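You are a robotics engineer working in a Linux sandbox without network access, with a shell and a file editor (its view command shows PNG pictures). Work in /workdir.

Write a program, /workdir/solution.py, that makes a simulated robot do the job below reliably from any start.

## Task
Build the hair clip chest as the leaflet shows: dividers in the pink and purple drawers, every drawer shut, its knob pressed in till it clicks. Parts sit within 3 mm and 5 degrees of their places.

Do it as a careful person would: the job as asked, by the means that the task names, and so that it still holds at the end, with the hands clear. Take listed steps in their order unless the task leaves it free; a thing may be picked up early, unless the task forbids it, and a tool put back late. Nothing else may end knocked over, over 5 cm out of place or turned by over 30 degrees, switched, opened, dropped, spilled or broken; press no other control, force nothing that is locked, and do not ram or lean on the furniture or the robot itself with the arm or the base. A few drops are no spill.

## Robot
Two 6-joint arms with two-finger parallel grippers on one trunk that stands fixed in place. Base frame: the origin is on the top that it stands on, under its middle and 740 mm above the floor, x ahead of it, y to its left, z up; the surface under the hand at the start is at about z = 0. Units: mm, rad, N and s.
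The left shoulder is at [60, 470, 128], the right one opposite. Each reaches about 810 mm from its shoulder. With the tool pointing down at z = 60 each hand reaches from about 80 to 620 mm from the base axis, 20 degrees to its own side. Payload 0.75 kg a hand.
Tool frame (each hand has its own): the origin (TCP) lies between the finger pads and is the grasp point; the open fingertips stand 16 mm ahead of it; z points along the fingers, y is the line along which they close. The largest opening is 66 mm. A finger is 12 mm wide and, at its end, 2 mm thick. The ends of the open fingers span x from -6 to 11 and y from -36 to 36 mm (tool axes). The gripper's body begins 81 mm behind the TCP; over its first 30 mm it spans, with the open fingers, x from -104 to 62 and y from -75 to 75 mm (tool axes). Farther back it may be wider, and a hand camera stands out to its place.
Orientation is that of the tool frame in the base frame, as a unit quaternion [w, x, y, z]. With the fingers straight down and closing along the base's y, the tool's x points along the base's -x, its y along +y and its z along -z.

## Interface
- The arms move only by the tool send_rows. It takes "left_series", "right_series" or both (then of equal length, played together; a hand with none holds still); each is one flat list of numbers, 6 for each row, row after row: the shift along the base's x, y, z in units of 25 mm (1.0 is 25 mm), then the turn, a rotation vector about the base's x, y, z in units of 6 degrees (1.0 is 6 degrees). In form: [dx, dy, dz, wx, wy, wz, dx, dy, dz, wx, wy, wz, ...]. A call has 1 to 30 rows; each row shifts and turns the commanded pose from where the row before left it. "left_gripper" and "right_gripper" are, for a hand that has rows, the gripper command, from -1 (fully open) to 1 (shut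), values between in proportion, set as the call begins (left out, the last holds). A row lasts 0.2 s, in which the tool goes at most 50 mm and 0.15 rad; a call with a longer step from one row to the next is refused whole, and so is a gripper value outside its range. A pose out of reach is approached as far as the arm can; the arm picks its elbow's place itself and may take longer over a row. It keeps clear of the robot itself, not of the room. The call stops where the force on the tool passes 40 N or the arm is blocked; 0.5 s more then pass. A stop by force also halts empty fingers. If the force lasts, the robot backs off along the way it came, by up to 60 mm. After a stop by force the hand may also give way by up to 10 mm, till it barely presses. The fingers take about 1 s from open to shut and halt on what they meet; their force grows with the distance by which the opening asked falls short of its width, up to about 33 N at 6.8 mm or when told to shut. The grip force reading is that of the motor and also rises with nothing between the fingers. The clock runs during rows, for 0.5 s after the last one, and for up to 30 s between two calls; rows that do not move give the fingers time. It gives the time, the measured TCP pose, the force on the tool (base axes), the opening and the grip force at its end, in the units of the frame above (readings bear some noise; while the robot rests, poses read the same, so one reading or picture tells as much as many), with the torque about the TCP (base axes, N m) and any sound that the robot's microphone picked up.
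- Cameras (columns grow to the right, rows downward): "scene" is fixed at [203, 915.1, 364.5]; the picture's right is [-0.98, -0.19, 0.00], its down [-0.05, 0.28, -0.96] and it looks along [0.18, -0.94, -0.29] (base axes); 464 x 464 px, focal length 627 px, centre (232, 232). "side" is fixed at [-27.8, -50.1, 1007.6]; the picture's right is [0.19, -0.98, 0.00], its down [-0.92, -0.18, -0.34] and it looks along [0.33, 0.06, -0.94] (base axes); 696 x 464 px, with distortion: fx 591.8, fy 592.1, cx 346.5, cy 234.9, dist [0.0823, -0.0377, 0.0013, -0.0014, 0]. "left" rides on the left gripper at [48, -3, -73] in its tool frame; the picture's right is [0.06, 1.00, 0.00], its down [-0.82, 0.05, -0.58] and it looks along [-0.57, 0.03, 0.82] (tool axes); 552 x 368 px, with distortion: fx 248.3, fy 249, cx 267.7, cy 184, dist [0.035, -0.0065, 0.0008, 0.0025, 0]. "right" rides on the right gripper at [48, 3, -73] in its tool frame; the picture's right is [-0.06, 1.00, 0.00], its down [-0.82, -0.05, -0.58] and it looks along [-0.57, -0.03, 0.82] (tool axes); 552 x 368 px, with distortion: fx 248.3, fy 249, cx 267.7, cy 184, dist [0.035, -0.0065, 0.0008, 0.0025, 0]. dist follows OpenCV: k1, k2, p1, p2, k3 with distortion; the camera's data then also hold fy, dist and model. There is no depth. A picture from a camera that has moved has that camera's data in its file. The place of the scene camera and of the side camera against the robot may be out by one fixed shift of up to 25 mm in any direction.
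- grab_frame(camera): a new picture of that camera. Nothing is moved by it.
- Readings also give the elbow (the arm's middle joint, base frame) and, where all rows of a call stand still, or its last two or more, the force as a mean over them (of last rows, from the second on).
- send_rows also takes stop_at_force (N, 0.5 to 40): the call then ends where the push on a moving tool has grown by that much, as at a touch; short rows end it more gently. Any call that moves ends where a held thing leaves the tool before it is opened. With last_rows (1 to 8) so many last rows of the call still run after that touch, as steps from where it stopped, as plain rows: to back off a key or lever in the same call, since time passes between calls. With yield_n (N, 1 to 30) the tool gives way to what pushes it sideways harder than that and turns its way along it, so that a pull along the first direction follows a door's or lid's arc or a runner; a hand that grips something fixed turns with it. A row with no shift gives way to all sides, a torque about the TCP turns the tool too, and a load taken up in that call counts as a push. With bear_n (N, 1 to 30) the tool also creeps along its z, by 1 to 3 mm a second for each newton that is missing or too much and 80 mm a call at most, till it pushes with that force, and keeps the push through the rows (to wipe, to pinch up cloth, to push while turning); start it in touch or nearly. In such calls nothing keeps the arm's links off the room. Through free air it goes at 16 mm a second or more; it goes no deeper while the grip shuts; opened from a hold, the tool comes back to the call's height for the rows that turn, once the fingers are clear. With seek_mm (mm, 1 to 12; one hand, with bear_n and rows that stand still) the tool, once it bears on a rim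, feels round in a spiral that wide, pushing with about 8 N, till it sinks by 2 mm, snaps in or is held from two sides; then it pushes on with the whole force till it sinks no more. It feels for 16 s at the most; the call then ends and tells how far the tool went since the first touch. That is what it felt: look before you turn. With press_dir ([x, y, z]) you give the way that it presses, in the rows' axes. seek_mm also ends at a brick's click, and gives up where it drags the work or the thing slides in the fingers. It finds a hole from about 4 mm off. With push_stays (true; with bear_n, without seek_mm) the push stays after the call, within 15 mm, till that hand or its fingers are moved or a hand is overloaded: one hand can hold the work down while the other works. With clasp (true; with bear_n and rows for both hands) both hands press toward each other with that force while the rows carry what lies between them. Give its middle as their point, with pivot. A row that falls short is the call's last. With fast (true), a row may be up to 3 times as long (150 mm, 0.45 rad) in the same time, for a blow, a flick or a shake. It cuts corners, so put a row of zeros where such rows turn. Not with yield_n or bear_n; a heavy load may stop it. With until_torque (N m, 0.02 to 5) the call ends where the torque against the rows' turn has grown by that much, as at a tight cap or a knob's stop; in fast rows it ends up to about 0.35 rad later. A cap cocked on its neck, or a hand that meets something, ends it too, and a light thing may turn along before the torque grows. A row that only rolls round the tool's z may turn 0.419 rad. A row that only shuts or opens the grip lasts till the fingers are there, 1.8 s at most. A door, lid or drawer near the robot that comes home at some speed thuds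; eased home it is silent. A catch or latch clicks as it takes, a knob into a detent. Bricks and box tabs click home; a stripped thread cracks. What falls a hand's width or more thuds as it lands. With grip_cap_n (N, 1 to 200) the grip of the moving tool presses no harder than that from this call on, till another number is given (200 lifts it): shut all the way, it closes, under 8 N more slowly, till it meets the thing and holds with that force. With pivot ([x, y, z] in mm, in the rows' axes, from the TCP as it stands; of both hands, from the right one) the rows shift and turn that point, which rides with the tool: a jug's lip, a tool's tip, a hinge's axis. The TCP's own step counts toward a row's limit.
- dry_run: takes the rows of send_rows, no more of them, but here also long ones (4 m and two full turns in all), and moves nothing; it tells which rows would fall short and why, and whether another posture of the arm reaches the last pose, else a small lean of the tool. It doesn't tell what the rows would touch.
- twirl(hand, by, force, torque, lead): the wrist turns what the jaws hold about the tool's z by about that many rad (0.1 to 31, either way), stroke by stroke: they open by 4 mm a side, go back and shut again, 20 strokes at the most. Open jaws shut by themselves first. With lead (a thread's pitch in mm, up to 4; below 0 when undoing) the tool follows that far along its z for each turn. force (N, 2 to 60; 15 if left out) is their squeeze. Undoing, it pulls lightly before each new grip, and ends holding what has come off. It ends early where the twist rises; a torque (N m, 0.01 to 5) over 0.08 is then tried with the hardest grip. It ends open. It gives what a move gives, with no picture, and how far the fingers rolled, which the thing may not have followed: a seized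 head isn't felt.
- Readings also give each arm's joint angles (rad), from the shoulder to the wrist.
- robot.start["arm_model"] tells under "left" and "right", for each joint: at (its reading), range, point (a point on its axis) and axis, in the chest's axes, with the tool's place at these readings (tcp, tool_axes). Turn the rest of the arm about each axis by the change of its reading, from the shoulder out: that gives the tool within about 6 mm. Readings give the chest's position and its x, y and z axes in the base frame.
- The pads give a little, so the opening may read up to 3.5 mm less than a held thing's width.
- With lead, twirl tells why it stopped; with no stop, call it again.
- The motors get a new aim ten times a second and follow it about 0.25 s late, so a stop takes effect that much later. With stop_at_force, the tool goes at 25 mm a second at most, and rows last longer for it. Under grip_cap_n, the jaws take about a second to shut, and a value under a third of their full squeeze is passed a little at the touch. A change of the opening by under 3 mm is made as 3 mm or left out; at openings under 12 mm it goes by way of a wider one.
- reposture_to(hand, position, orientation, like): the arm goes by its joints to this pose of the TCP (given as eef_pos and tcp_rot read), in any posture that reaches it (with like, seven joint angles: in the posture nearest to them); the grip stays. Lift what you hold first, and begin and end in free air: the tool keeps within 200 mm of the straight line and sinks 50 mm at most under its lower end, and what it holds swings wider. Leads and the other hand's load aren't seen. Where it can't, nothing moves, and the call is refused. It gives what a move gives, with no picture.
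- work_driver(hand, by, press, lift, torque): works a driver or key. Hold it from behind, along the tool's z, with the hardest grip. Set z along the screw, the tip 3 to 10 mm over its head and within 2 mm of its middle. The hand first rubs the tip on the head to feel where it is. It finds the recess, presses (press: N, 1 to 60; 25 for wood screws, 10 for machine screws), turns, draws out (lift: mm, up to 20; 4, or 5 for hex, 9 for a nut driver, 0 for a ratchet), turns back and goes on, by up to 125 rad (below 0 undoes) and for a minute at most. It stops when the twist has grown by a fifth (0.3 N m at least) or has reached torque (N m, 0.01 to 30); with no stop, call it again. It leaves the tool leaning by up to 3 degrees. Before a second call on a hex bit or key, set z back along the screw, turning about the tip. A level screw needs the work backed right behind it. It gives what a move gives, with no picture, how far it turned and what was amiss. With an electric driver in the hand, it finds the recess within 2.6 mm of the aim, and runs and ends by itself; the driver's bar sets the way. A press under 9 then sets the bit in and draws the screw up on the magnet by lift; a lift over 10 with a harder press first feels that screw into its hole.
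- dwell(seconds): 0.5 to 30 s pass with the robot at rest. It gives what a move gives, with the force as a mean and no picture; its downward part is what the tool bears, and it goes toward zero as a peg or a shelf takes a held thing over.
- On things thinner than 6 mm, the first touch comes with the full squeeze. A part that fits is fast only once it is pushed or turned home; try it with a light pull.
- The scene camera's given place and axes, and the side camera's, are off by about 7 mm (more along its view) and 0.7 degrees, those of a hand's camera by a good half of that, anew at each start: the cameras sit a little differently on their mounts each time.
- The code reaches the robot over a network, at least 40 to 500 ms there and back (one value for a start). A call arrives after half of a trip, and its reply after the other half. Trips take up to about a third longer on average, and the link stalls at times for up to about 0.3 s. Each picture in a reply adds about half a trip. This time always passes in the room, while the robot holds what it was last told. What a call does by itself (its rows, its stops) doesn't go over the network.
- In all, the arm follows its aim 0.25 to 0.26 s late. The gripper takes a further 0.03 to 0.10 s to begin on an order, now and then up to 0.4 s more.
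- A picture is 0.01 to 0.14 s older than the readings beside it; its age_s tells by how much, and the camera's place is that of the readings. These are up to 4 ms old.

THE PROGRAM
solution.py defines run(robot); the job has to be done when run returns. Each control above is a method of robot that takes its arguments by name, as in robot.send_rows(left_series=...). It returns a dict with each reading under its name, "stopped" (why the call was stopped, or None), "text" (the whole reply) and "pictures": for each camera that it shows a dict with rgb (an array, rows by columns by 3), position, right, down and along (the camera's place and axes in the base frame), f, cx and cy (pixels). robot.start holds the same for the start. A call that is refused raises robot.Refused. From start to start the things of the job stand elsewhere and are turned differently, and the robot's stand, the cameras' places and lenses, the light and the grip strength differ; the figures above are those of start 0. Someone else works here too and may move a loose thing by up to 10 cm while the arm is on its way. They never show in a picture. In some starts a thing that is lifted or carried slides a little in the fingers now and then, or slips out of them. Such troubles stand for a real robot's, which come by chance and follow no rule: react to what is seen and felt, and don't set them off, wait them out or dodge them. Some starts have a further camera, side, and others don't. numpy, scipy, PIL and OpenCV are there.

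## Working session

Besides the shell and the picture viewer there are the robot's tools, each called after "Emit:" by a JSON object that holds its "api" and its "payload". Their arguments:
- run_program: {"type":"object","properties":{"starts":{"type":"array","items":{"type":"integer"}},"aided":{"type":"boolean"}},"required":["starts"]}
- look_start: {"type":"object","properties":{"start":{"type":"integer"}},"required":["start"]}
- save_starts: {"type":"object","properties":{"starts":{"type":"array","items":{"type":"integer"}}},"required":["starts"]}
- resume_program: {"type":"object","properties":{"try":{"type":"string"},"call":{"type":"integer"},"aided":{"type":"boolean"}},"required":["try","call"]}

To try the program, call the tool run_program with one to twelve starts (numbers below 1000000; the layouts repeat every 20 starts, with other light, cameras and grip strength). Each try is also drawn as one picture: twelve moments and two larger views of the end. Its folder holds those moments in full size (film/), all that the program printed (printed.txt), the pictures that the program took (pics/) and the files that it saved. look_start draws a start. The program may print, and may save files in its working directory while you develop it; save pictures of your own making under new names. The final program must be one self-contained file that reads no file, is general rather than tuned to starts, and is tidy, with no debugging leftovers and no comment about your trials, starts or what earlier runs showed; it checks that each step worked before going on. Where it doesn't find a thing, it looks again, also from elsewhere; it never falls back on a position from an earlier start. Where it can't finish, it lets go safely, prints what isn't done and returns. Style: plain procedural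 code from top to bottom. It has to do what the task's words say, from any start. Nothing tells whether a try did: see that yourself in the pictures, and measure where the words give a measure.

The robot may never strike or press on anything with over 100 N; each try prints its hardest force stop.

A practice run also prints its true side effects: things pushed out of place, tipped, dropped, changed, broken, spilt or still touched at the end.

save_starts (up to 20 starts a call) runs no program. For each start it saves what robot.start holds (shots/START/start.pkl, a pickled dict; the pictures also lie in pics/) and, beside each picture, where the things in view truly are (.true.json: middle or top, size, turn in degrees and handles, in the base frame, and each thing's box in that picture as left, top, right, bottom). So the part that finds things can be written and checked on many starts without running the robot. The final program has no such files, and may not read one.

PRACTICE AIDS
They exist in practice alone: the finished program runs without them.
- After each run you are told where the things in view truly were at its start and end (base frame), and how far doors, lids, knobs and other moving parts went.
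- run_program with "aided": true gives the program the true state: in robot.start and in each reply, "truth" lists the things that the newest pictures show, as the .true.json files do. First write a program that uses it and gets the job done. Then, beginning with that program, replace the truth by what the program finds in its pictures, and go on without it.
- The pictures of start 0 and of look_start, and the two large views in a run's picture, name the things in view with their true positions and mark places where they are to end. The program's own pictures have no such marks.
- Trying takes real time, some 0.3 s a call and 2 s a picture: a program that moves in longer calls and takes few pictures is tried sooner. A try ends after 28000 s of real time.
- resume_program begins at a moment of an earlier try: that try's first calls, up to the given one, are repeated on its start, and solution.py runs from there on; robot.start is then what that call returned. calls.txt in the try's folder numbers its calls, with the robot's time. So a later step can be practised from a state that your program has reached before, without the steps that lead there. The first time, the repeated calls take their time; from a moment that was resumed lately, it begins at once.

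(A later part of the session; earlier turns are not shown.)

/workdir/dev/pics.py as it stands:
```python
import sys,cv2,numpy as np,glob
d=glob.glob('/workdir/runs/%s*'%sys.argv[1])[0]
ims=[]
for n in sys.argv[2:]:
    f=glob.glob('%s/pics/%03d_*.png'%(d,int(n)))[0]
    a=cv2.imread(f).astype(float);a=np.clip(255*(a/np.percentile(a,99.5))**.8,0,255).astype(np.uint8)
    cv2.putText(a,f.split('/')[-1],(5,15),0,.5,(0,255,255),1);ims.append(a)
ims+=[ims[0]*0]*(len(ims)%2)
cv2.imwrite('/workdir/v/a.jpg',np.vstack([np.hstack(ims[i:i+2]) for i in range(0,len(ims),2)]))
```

```bash
cd /workdir && cat src/e_filter.py
```

```text
# ---------------------------------------------------------------- the filter
# Per arm it keeps 24 numbers: joint offsets, flex under weight, a local joint error, the camera's mount.
# Per part it keeps a pose: in the base frame, or in the tool's axes while a hand holds the part.

parts = {}
belief = {}
strays = {}
maybe_tipped = set()
GOOD_FIT = dict(base=0.5, tier=0.5, top=0.55, purple=0.55, green=0.55, pink=0.55, divider=0.45, knob=0.45)
# How far a part may be off its rest if it has come down on a tray's rim or on another part.
ASKEW = np.diag([0, 0, 6, 0.12, 0.12, 0]) ** 2


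def sigmas(along, turn):
    """A covariance from standard deviations along the axes (mm) and about them (degrees)."""
    return np.diag(np.r_[along * np.ones(3), np.radians(turn) * np.ones(3)] ** 2)


def set_up_filter(start):
    for kind, count in COUNTS.items():
        for k in range(count):
            name = kind if count == 1 else "%s %d" % (kind, k + 1)
            parts[name] = dict(kind=kind, slot=48 + 6 * len(parts), pose=np.eye(4), hand=None, carrier=None,
                               lost=True, racked=False, built=False)
    belief["P"] = np.zeros((48 + 6 * len(parts),) * 2)
    for k, (hand, arm) in enumerate(arms.items()):
        picture = start["pictures"][hand]
        balance_colours(hand, picture)
        arm["slot"] = 24 * k
        block = np.diag(np.r_[[0.04] * 6, [0.0, 0.002, 0.003, 0.02, 0.02, 0.0], [LOCAL_ERROR] * 6, np.zeros(6)] ** 2)
        block[18:, 18:] = find_mount(hand, picture, start)
        belief["P"][24 * k:24 * k + 24, 24 * k:24 * k + 24] = block


def put(name, T, spread, hand=None):
    """Sets a part's pose anew."""
    part, P = parts[name], belief["P"]
    own = slice(part["slot"], part["slot"] + 6)
    P[own], P[:, own] = 0, 0
    P[own, own] = spread
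    part.update(pose=T, hand=hand, lost=False)


def loosen(names, spread):
    """Allows that the parts have moved as one, by spread in the axes of the first."""
    G = np.zeros((len(belief["P"]), 6))
    for name in names:
        G[parts[name]["slot"]:parts[name]["slot"] + 6] = adjoint(inverse(where(name)) @ where(names[0]))
    belief["P"] += G @ spread @ G.T


def distrust(hand, angle):
    """Allows that each joint of the arm is off by about this angle more."""
    offsets = arms[hand]["slot"] + np.arange(6)
    belief["P"][offsets, offsets] += angle ** 2


def attach(name, carrier, place, spread):
    """Sets a part down at a place in the axes of another, and counts it to the chest."""
    put(name, where(carrier) @ place, spread)
    P, A = belief["P"], adjoint(inverse(place))
    own, other = (slice(parts[n]["slot"], parts[n]["slot"] + 6) for n in (name, carrier))
    P[own] = A @ P[other]
    P[:, own] = P[:, other] @ A.T
    P[own, own] += spread
    parts[name].update(built=True, carrier=carrier)


def respin(name, side):
    """Counts a symmetric part as turned to another of its like sides."""
    part, P, A = parts[name], belief["P"], adjoint(inverse(side))
    own = slice(part["slot"], part["slot"] + 6)
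    P[own] = A @ P[own]
    P[:, own] = P[:, own] @ A.T
    part["pose"] = part["pose"] @ side


def where(name):
    part = parts[name]
    return tool(part["hand"]) @ part["pose"] if part["hand"] else part["pose"]


def camera(hand):
    return tool(hand) @ arms[hand]["mount"]


def arm_rows(hand, T, with_mount):
    """How the filter's numbers move a frame at T that rides on the hand, in that frame's axes."""
    arm = arms[hand]
    at, J = jacobian(hand, true_joints(hand))
    J = adjoint(inverse(T) @ at) @ J
    G = np.zeros((6, len(belief["P"])))
    G[:, arm["slot"]:arm["slot"] + 18] = np.c_[J, J * weight_torque(hand, arm["q"]), J]
    if with_mount:
        G[:, arm["slot"] + 18:arm["slot"] + 24] = adjoint(inverse(T) @ at @ arm["mount"])
    return G


def expect(hand, name):
    """The part's pose in the camera's axes, and how the filter's numbers move it."""
    part, T = parts[name], where(name)
    G = -arm_rows(hand, T, True)
    G[:, part["slot"]:part["slot"] + 6] = np.eye(6)
    if part["hand"]:
        G += arm_rows(part["hand"], T, False)
    return inverse(camera(hand)) @ T, G


def absorb(hand, name, fit):
    """Corrects the filter by a fit of the part in the hand's picture."""
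    P, A = belief["P"], fit["rows"]
    noise = np.eye(6) + A @ sigmas(0.08, 0.06) @ A.T
    done = np.zeros(len(P))
    for _ in range(3):
        T, G = expect(hand, name)
        H = A @ G
        gain = np.linalg.solve(H @ P @ H.T + noise, H @ P).T
        step = gain @ (fit["miss"] - A @ step_to(fit["pose"], T) + H @ done) - done
        done += step
        for arm in arms.values():
            own = step[arm["slot"]:arm["slot"] + 24]
            arm.update(offset=arm["offset"] + own[:6], flex=arm["flex"] + own[6:12], local=arm["local"] + own[12:18],
                       mount=nudge(arm["mount"], own[18:]))
        for part in parts.values():
            part["pose"] = nudge(part["pose"], step[part["slot"]:part["slot"] + 6])
    P -= gain @ H @ P
    belief["P"] = (P + P.T) / 2


def surprise(hand, name, fit, extra=0):
    """The squared distance, in standard deviations, between a fit and what the filter expected."""
    T, G = expect(hand, name)
    A = fit["rows"]
    miss = fit["miss"] - A @ step_to(fit["pose"], T)
    return miss @ np.linalg.solve(np.eye(6) + A @ (G @ belief["P"] @ G.T + sigmas(0.12, 0.1) + extra) @ A.T, miss)


def age_arms():
    """Forgets the local joint errors as the arms move on."""
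    P = belief["P"]
    for hand, arm in arms.items():
        own, kept = slice(arm["slot"] + 12, arm["slot"] + 18), local_share(hand, arm["q"])
        P[own] *= kept
        P[:, own] *= kept
        P[own, own] += np.eye(6) * (1 - kept ** 2) * LOCAL_ERROR ** 2
        arm.update(local=arm["local"] * kept, looked=arm["q"])


def look(robot, hand):
    picture = robot.grab_frame(camera=hand)["pictures"][hand]
    age_arms()
    return make_view(hand, picture)


def blockers_of(hand, name, T):
    """The other known parts that may hide a part at T from the hand's camera, in the camera's axes."""
    to_camera = inverse(camera(hand))
    found = [("rack", T)] if parts[name]["racked"] else []
    for other, part in parts.items():
        if other != name and not part["lost"]:
            place = to_camera @ where(other)
            share = np.clip(place[:3, 3] @ T[:3, 3] / (T[:3, 3] @ T[:3, 3]), 0, 1)
            if norm(place[:3, 3] - share * T[:3, 3]) < 160:
                found.append((part["kind"], place))
    return found


def measure(view, name, extra=0):
    """Fits a known part where the filter expects it, give or take extra. Returns the fit, or None."""
    hand = view["hand"]
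    T, G = expect(hand, name)
    spread = 2 * G @ belief["P"] @ G.T + sigmas(0.3, 0.3) + extra
    return fit_part(view, parts[name]["kind"], T, spread, blockers_of(hand, name, T))


def upright(T, spread):
    """A spread given in the base's axes, in those of T."""
    A = np.kron(np.eye(2), T[:3, :3].T)
    return A @ spread @ A.T


def play(name, slack):
    """The spread of a part that has moved by about slack: between the pads, in its seat or on the table."""
    part = parts[name]
    if part["hand"]:
        A = adjoint(inverse(part["pose"]) @ pose(PAD))
        return A @ sigmas(np.array([0.6, 0.1, 0.6]) * slack, np.array([0.6, 2.0, 0.3]) * slack) @ A.T
    if part["built"] and COLOUR[part["kind"]] != "wood":
        return sigmas(slack * (Y if part["kind"] in DRAWERS else Z), 0)
    return upright(where(name), sigmas(slack * (X + Y), 0.6 * slack * Z))


def moves_with(name):
    """The part and those that go along when it moves."""
    whole = parts[name]["built"] and COLOUR[parts[name]["kind"]] == "wood"
    return [name] + [other for other, part in parts.items()
                     if other != name and part["built"] and (whole or part["carrier"] == name)]


def sight(view, name, slacks=(0, 3, 9)):
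    """Measures a part and corrects the filter, allowing that it moved if it must have. Tells whether it showed."""
    hand, part = view["hand"], parts[name]
    slides = part["built"] and part["kind"] in DRAWERS
    own = sigmas(0.35, 0.3) + play(name, 10 * slides)
    surely_there = part["built"] or (part["hand"] is not None and part["kind"] != "knob")
    best, merit = None, GOOD_FIT[part["kind"]] - 0.08 * surely_there
    for slack in slacks:
        fit = measure(view, name, play(name, slack))
        note(view, name, slack, fit)
        shows = fit and fit["support"] > (3 if part["kind"] == "knob" else 8)
        if shows and surprise(hand, name, fit, own + play(name, slack + 1)) < 30:
            doubt = (0.2 if part["built"] else 0.12) * (surprise(hand, name, fit, own) > 30)
            if fit["quality"] - doubt > merit:
                best, merit = fit, fit["quality"] - doubt
        if merit > GOOD_FIT[part["kind"]] + 0.1 and (slack or not slides):
            break
    if best and surprise(hand, name, best) > 22:
        loosen([name], sigmas(0.35, 0.3))
        slack = next((slack for slack in (0.5, 1, 2, 4, 8) if surprise(hand, name, best, play(name, slack)) < 15), 16)
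        loosen(moves_with(name), play(name, 2 * slack))
        log('    moved', name, slack)
    if best:
        absorb(hand, name, best)
    return best is not None


# ---------------------------------------------------------------- finding parts

def known():
    return [name for name, part in parts.items() if not part["lost"] and not part["hand"]]


def loose(kind):
    return [name for name in known() if parts[name]["kind"] == kind and not parts[name]["built"]]


def lost(kind):
    return [name for name, part in parts.items() if part["kind"] == kind and part["lost"]]


def lose(name):
    """Counts a part as lost, and keeps in mind where it was last."""
    strays[parts[name]["kind"]] = where(name)[:3, 3] * (X + Y)
    put(name, where(name), sigmas(3, 3))
    parts[name].update(lost=True, built=False, carrier=None)


def suspect(kind):
    """Has drawers, tiers or the top looked for also askew, and drawers tipped over, from now on."""
    if kind in (*DRAWERS, "tier", "top"):
        maybe_tipped.add(kind)


def bounds(kind, T):
    """The least and the greatest corner of the box round a part at T."""
    form = shape(kind)
    middle, half = carry(T, (form["low"] + form["high"]) / 2), np.abs(T[:3, :3]) @ (form["high"] - form["low"]) / 2
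    return middle - half, middle + half


def taken(eye, point):
    """Whether a known part stands at the point, or a part of the chest hides it from the eye."""
    for name in known():
        form, into = shape(parts[name]["kind"]), inverse(where(name))
        box, p = np.c_[form["low"] - 5, form["high"] + 5].reshape(1, 6), carry(into, [point])
        if inside(box, p)[0] or (parts[name]["built"] and hidden(box, carry(into, eye), p)[0]):
            return True
    return False


def guesses(view, kind, rest, count):
    """Poses, from the rest pose shifted and turned on the table, where the picture has the part's colour and outline."""
    rng = np.random.default_rng(0)
    tint = colour_mask(view, "ridge" if kind == "divider" else COLOUR[kind])
    rows, columns = np.nonzero(tint > 0.7)
    if len(rows) < 12:
        return []
    low, high = bounds("tier", shift(z=PLINTH) @ rest) if kind == "base" else bounds(kind, rest)
    high[2] -= dict(base=0, top=28).get(kind, 0)
    level_seen = high[2] if kind == "divider" else (low[2] + high[2]) / 2
    eye, some = camera(view["hand"]), rng.integers(len(rows), size=15000)
    d = rays(view, np.c_[columns[some], rows[some]]) @ eye[:3, :3].T
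    spots = eye[:3, 3] + d * ((level_seen - eye[2, 3]) / np.minimum(d[:, 2], -1e-3))[:, None]
    spots = spots[(spots[:, 0] > 70) & (spots[:, 0] < 545) & (np.abs(spots[:, 1]) < 600)]
    if not len(spots):
        return []
    yaws = rng.uniform(0, np.pi, len(spots))
    ring = np.array([(x, y) for x in (-1, -0.5, 0, 0.5, 1) for y in (-1, -0.5, 0, 0.5, 1) if max(abs(x), abs(y)) == 1])
    soft = blur(np.where(view["free"], tint, 0.4), 1.0 if kind in ("divider", "knob") else 2.0)

    def tint_at(flat, z):
        x = spots[:, :1] + np.outer(np.cos(yaws), flat[:, 0]) - np.outer(np.sin(yaws), flat[:, 1])
        y = spots[:, 1:2] + np.outer(np.sin(yaws), flat[:, 0]) + np.outer(np.cos(yaws), flat[:, 1])
        points = carry(inverse(eye), np.stack([x, y, 0 * x + z], -1))
        return np.where(in_view(view, points), sample(soft, project(view, points)), 0.4)

    half = (high - low)[:2] / 2
    within, around = ring * np.maximum(half - 4, 0), ring * (half + 6)
    score = (tint_at(within, high[2]) + tint_at(within, level_seen)).mean(1) / 2
    outside = np.minimum(tint_at(around, high[2]), tint_at(around, low[2]))
    score -= outside.max(1) if kind == "divider" else outside.mean(1)
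    if kind == "knob":
        flips = range(0, 360, 30 if rest[2, 2] < 0.9 else 360)
    else:
        flips = (0,) if kind in ("top", "divider") else (0, 180)
    found = []
    while len(found) < count * len(flips) and score.max() > 0.25:
        k = score.argmax()
        if not taken(eye[:3, 3], spots[k] - 2 * Z):
            centred = shift(*-(low + high)[:2] / 2, -level_seen) @ rest
            found += [pose(spots[k]) @ spin(Z, np.degrees(yaws[k]) + flip) @ centred for flip in flips]
        close = np.linalg.norm(spots - spots[k], axis=1) < max(14, 0.6 * half.min())
        score[close & ((np.abs(np.sin(yaws - yaws[k])) < 0.5) | (kind == "knob"))] = -1
    return found


def merit_of(fit):
    """The edges that a fit explains, less those that it misses."""
    return fit["support"] * (1 - 0.8 * (1 / fit["quality"] - 1)) if fit and fit["quality"] > 0.1 else -np.inf


def try_guess(view, name, T):
    """Fits a lost part near the guess T, which holds in the picture but leaves the distance and the tilt open."""
    put(name, T, np.zeros((6, 6)))
    parts[name].update(lost=True, racked=parts[name]["kind"] in ("divider", "knob") and T[2, 2] > 0.9)
    seen, G = expect(view["hand"], name)
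    doubt = np.diag(upright(inverse(T), G @ belief["P"] @ G.T))
    ray = np.r_[(T[:3, 3] - camera(view["hand"])[:3, 3]), 0, 0, 0]
    spread = sigmas(np.array([3, 3, 1]), np.array([0, 0, 8])) + np.diag(np.r_[0, 0, 0, doubt[3:5] + 2e-5, 0])
    spread += np.outer(ray, ray) * (doubt[2] + 4) / ray[2] ** 2 + ASKEW * (parts[name]["kind"] in maybe_tipped)
    return fit_part(view, parts[name]["kind"], seen, upright(T, spread), blockers_of(view["hand"], name, seen))


def second_guesses(view, name, T):
    """Where a first fit from the guess T has the part, set back on its rest along the line of sight; also front to back."""
    fit, eye = try_guess(view, name, T), camera(view["hand"])
    if not fit or fit["quality"] < 0.45:
        return []
    if parts[name]["kind"] in ("divider", "knob"):
        return [T]
    seen = eye @ fit["pose"]
    ray = seen[:3, 3] - eye[:3, 3]
    middle = eye[:3, 3] + ray * (T[2, 3] - eye[2, 3]) / ray[2]
    T = pose(middle) @ spin(Z, heading(seen @ inverse(T))) @ pose(turn=turn_of(T))
    return [T] if parts[name]["kind"] == "top" else [T, T @ spin(Z, 180)]


def discover(view, kinds):
    """Enters the lost parts of these kinds, which share a colour, that the picture shows well."""
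    hand, tries = view["hand"], []
    for kind in kinds:
        missing = lost(kind)
        for rest in RESTS[kind] + TIPPED_RESTS * (kind in DRAWERS and kind in maybe_tipped) if missing else []:
            first = guesses(view, kind, rest, len(missing) + 2 + 2 * (kind in ("base", "top", "divider")))
            for T in [T for guess in first for T in second_guesses(view, missing[0], guess)]:
                fit = try_guess(view, missing[0], T)
                whole = fit and in_view(view, carry(fit["pose"], shape(kind)["edges"][:, :3])).mean() > 0.7
                if whole and fit["quality"] > (0.78 if kind == "divider" else 0.62):
                    tries.append((merit_of(fit), kind, T, fit, parts[missing[0]]["racked"]))
    for merit, kind, T, fit, racked in sorted(tries, key=lambda entry: -entry[0]):
        place = camera(hand) @ fit["pose"]
        middle = np.mean(bounds(kind, place), axis=0)
        # Till a tier has shown how high things stand, one may pass for a base that has sunk into the table.
        sunk = kind == "base" and not loose("tier") and place[2, 3] < -7
        if lost(kind) and merit > 2 and not sunk and not taken(camera(hand)[:3, 3], np.r_[middle[:2], min(middle[2], 30)]):
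            name = lost(kind)[0]
            height = 0.5 if kind == "base" else 3 if parts["base"]["built"] and not racked else 1.5
            spread = sigmas(np.array([40, 40, height]), np.array([0.2, 0.2, 30])) + ASKEW * (kind in maybe_tipped)
            put(name, T, upright(T, spread))
            # While the arms are still being measured, a very clear drawer overrules what was found before.
            if kind in DRAWERS and fit["quality"] > 0.85 and not parts["base"]["built"] and surprise(hand, name, fit) > 30:
                distrust(hand, 0.03)
            parts[name].update(racked=racked, lost=surprise(hand, name, fit) > 30)
            note(view, name, -1, fit)
            if not parts[name]["lost"]:
                absorb(hand, name, fit)


def share_in_view(view, name):
    return in_view(view, carry(expect(view["hand"], name)[0], shape(parts[name]["kind"])["edges"][:, :3])).mean()


def take_stock(view):
    """Measures the known large parts that a picture shows clearly, the best first, and looks in it for the lost parts."""
    fits = {name: measure(view, name) for name in known() if parts[name]["kind"] not in ("divider", "knob")
            and not parts[name]["built"] and share_in_view(view, name) > 0.7}
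    for name in sorted(filter(fits.get, fits), key=lambda name: -fits[name]["quality"]):
        fit = measure(view, name)
        note(view, name, 0, fit)
        if fit and fit["quality"] > 0.8 and surprise(view["hand"], name, fit) < 22:
            absorb(view["hand"], name, fit)
    for kinds in (["purple"], ["green"], ["pink"], ["base", "tier", "top"], ["divider"], ["knob"]):
        discover(view, kinds)
```

View /workdir/v/end_left.jpg

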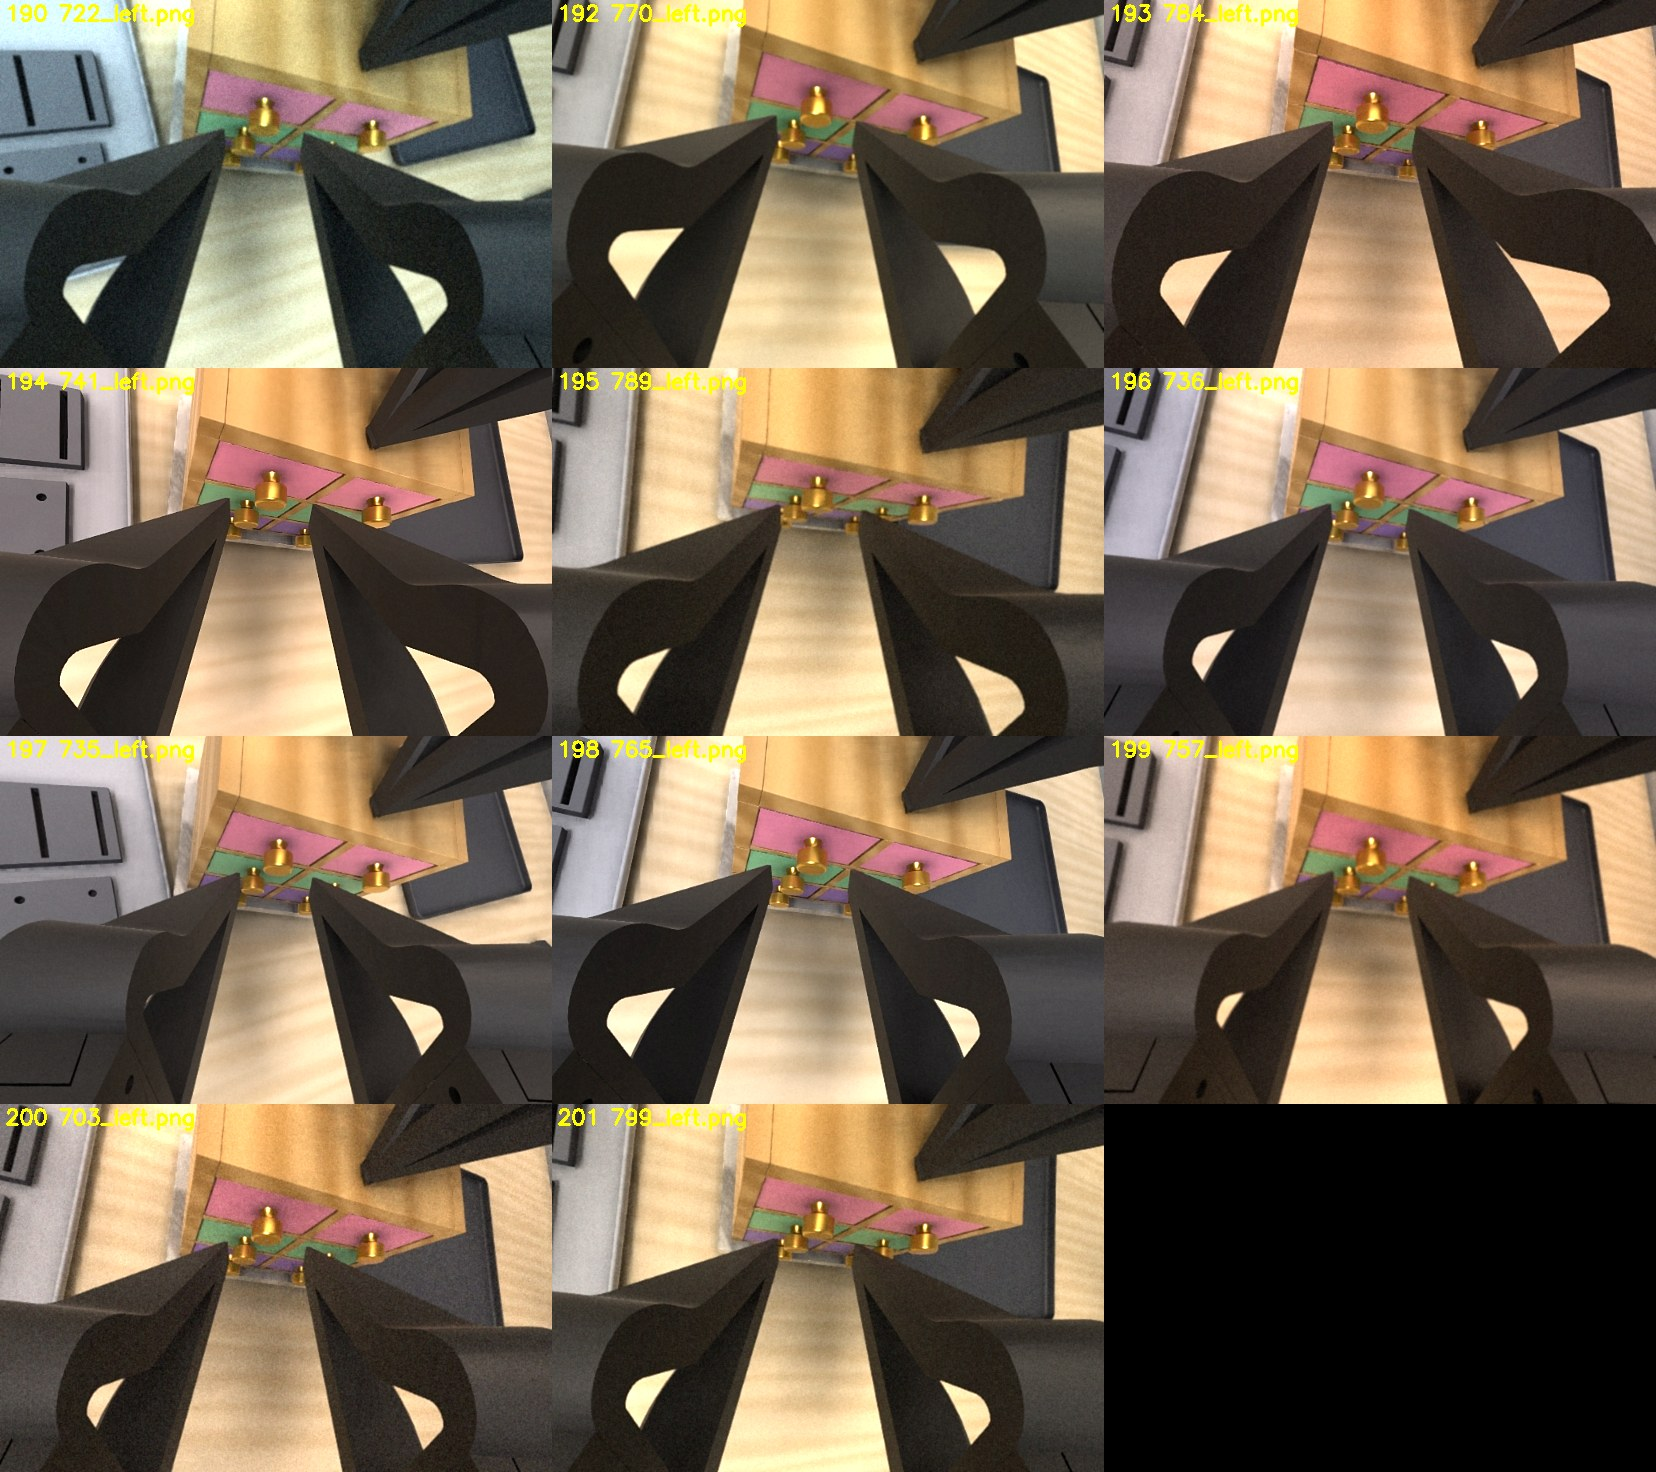

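View /workdir/v/end_scene.jpg

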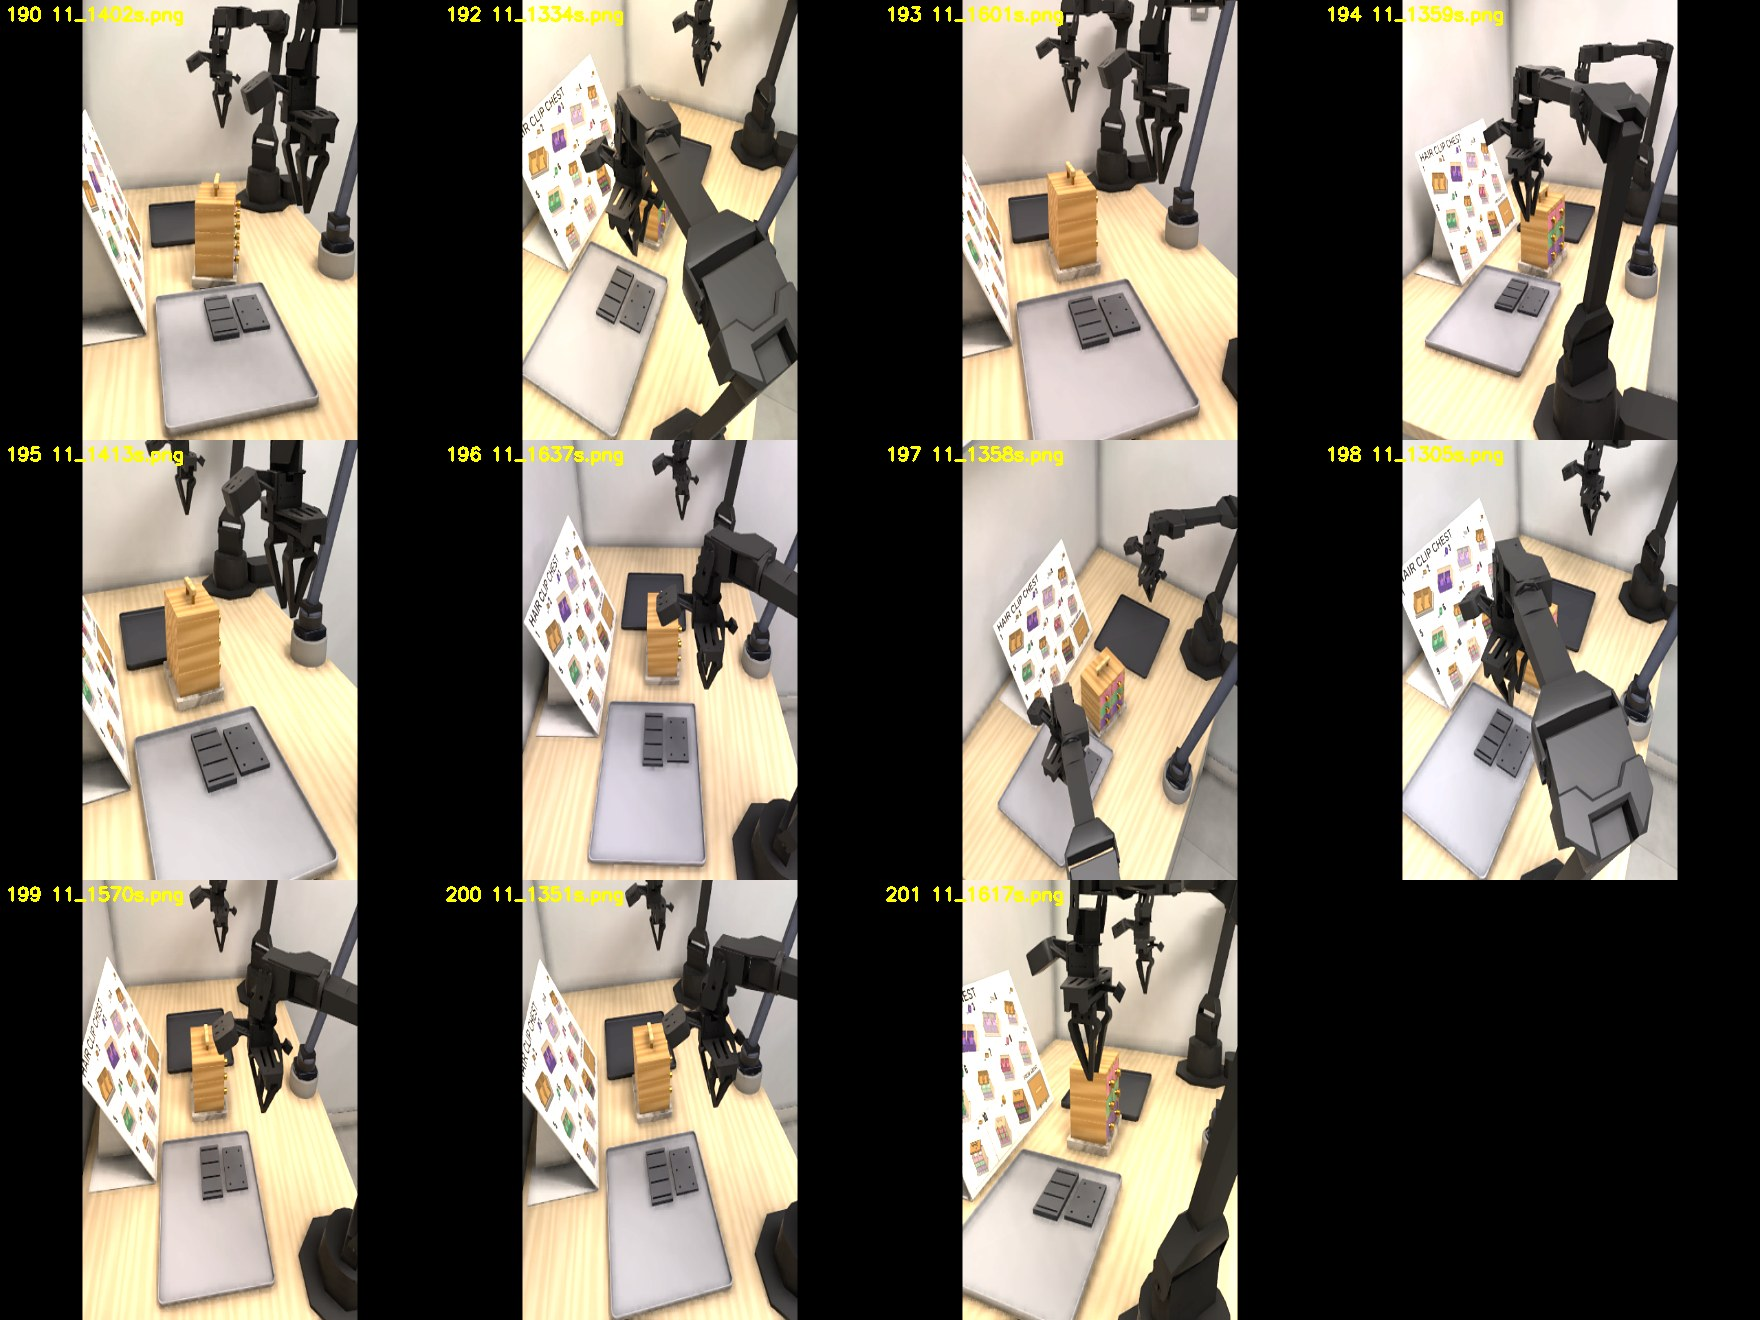

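```bash
cd /workdir && python3 dev/pics.py 065_start191 8 11 14 28 30 33; ls dev; cat dev/lib.py; head -c 2500 runs/065_start191/calls.txt; cat runs/065_start191/pics/008_left.json; grep -n "def survey" -A48 src/*.py | cut -d- -f3- | head -120
```

```text
__pycache__
an2.py
an3.py
an4.py
an5.py
an_move.py
ask1.py
ask2.py
ask3.py
brief.py
bt1.py
bt1_0.pkl
bt1_1.pkl
bt2.py
bt3.py
bund.py
cal1.pkl
cal1.py
cal2.py
col1.py
dbg.py
dry.py
dry.sh
ed.py
final.py
fing1.py
fing2.pkl
fing2.py
fing3.py
fit1.pkl
fit1.py
fit2.pkl
fit2.py
fit2d.pkl
fit2t.pkl
fr1.py
fr2.py
fr3.py
fr4.py
fr5.py
fr6.py
g1.py
g2.py
g3.py
k1.py
k10.py
k11.py
k12.py
k13.py
k14.py
k15.py
k16.py
k17.py
k18.py
k2.py
k20.py
k21.py
k22.py
k23.py
k24.py
k3.py
k4.py
k5.py
k6.py
k7.py
k8.py
k9.py
lib.py
mk.sh
mshow.py
p1.py
p2.py
p3.py
p4.py
p5.py
p6.py
pics.py
plot.py
rect1.py
rib.py
rib2.pkl
rib2.py
rib3.py
rp1.py
rp2.py
s1.py
s2.py
s3.py
s4.py
s5.py
show.py
stat.py
t.py
t_move.py
t_move2.py
tp1.py
tv1.py
v0.py
x1.py
x10.py
x11.py
x2.py
x3.py
x4.py
x5.py
x6.py
x7.py
x8.py
x9.py
zoom.py
import glob
for _f in sorted(glob.glob('/workdir/src/[a-y]_*.py'))+['/workdir/dev/dbg.py']: exec(compile(open(_f).read().replace('quality=matched.sum() / edge["size"].sum())','quality=matched.sum() / edge["size"].sum(), kind=kind, pixels=pixels, matched=matched / edge["size"])'),_f,'exec'))
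def restore(path):
    d=pickle.load(open(path,'rb'))
    for a,k in((arms,'arms'),(parts,'parts'),(belief,'belief')): a.clear();a.update(d[k])
    return make_view(d['pic']['hand'],d['pic'])
1 1.7 s reposture_to
2 2.5 s reposture_to
3 6.9 s send_rows
4 9.6 s send_rows
5 12.2 s send_rows
6 12.3 s grab_frame
7 23.7 s send_rows
8 23.8 s grab_frame
9 32.3 s send_rows
10 32.3 s grab_frame
11 41.0 s send_rows
12 44.6 s send_rows
13 44.7 s grab_frame
14 52.9 s send_rows
15 53.0 s grab_frame
16 60.0 s send_rows
17 60.1 s grab_frame
18 64.5 s send_rows
19 67.1 s send_rows
20 67.2 s grab_frame
21 71.7 s send_rows
22 71.8 s grab_frame
23 77.1 s send_rows
24 77.1 s grab_frame
25 82.4 s send_rows
26 85.9 s send_rows
27 86.0 s grab_frame
28 90.4 s send_rows
29 90.4 s grab_frame
30 94.0 s send_rows
31 94.0 s grab_frame
32 97.0 s send_rows
33 99.6 s send_rows
34 99.7 s grab_frame
35 104.6 s send_rows
36 104.6 s grab_frame
37 109.6 s send_rows
38 109.6 s grab_frame
39 115.0 s send_rows
40 118.8 s send_rows
41 118.9 s grab_frame
42 123.0 s send_rows
43 123.0 s grab_frame
44 129.2 s send_rows
45 129.3 s grab_frame
46 135.2 s send_rows
47 138.4 s send_rows
48 138.4 s grab_frame
49 141.8 s send_rows
50 141.9 s grab_frame
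51 145.3 s send_rows
52 145.3 s grab_frame
53 149.7 s send_rows
54 153.5 s send_rows
55 153.6 s grab_frame
56 157.9 s send_rows
57 157.9 s grab_frame
58 161.6 s send_rows
59 161.7 s grab_frame
60 165.0 s send_rows
61 167.7 s send_rows
62 167.7 s grab_frame
63 173.2 s send_rows
64 173.3 s grab_frame
65 178.6 s send_rows
66 178.7 s grab_frame
67 183.8 s send_rows
68 187.3 s send_rows
69 187.4 s grab_frame
70 191.9 s send_rows
71 191.9 s grab_frame
72 195.5 s send_rows
73 195.7 s grab_frame
74 198.8 s send_rows
75 201.4 s send_rows
76 201.4 s grab_frame
77 206.5 s send_rows
78 206.5 s grab_frame
79 211.6 s send_rows
80 211.6 s grab_frame
81 217.2 s send_rows
82 221.0 s send_rows
83 221.1 s grab_frame
84 225.2 s send_rows
85 225.2 s grab_frame
86 231.5 s send_rows
87 231.6 s grab_frame
88 237.4 s send_rows
89 240.6 s send_rows
90 240.6 s grab_frame
91 244.0 s send_rows
92 244.1 s grab_frame
93 247.8 s send_rows
94 247.9 s grab_frame
95 252.2 s send_rows
96 256.0 s send_rows
97 256.1 s grab_frame
98 260.4 s send_rows
99 260.5 s grab_frame
100 264.1 s send_rows
101 264.2 s grab_frame
102 266.1 s send_rows
103 266.9 s reposture_to
104 268.5 s send_rows
105 269.3 s reposture_to
106 272.3 s send_rows
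107 274.9 s send_rows
108 274.9 s grab_frame
109 280.1 s send_rows
110 280.1 s grab_frame
111 285.6 s send_rows
112 285.6 s grab_frame
113 291.1 s send_rows
114 294.7 s send_rows
115 294.7 s grab_frame
116 299.1 s send_rows
117 299.2 s grab_frame
118 302.8 s s{"position": [271.6, 366.2, 319.4], "right": [-0.0634, 0.9979, 0.0121], "down": [0.9017, 0.0521, 0.4292], "along": [0.4277, 0.0382, -0.9031], "f": 248.3, "cx": 267.7, "cy": 184.0, "fy": 249.0, "dist": [0.035, -0.0065, 0.0008, 0.0025, 0], "model": "radial", "age_s": 0.031}src/f_hands.py:111:def survey(robot, rows, kind=None):
    """Looks the table over in rows, with each hand on its own side, till a part of the kind is found."""
    for hand in arms:
        park(robot, hand)
    for x in rows:
        for hand, lanes in (("left", (370, 215, 60)), ("right", (-60, -215, -370))):
            for y in lanes:
                view = look_down(robot, hand, (x, y, 0), 220, (-10, 5, 20, 35))
                if view:
                    take_stock(view)
                if kind and loose(kind):
                    return


def look_for(robot, hand, kind, point, distance):
    """Looks at a point, with the other hand if need be. Returns the parts of the kind that it makes out afresh."""
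    view = look_down(robot, hand, point, distance) or look_down(robot, other_hand(hand), point, distance)
    if not view:
        return []
    for name in loose(kind):
        parts[name]["lost"] = share_in_view(view, name) > 0.7 and not sight(view, name, (0,))
    others = loose(kind)
    discover(view, [kind])
    return [name for name in loose(kind) if name not in others]


def find(robot, hand, kind):
    """A loose part of the kind, freshly made out from close above. One that has strayed comes first."""
    for tries in range(6):
        seen = []
        if kind in strays:
            spot = strays.pop(kind)
            for ahead in (0, -90, 70):
                seen = seen or look_for(robot, hand, kind, spot + ahead * X, 240)
        if not loose(kind):
            survey(robot, SURVEY_ROWS, kind)
        if loose(kind):
            name = min(seen or loose(kind), key=lambda name: norm(where(name)[:2, 3] - (250, 0)))
            spot = np.mean(bounds(kind, where(name)), axis=0)
            lose(name)
            seen = look_for(robot, hand, kind, spot, max(130, 2.1 * norm(shape(kind)["high"][:2])) * (1 + 0.1 * tries))
            if seen:
                del strays[kind]
                return min(seen, key=lambda other: norm(where(other)[:3, 3] - spot))
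        elif tries:
            break
        suspect(kind)
    raise Trouble("no loose " + kind + " part is to be seen")
```

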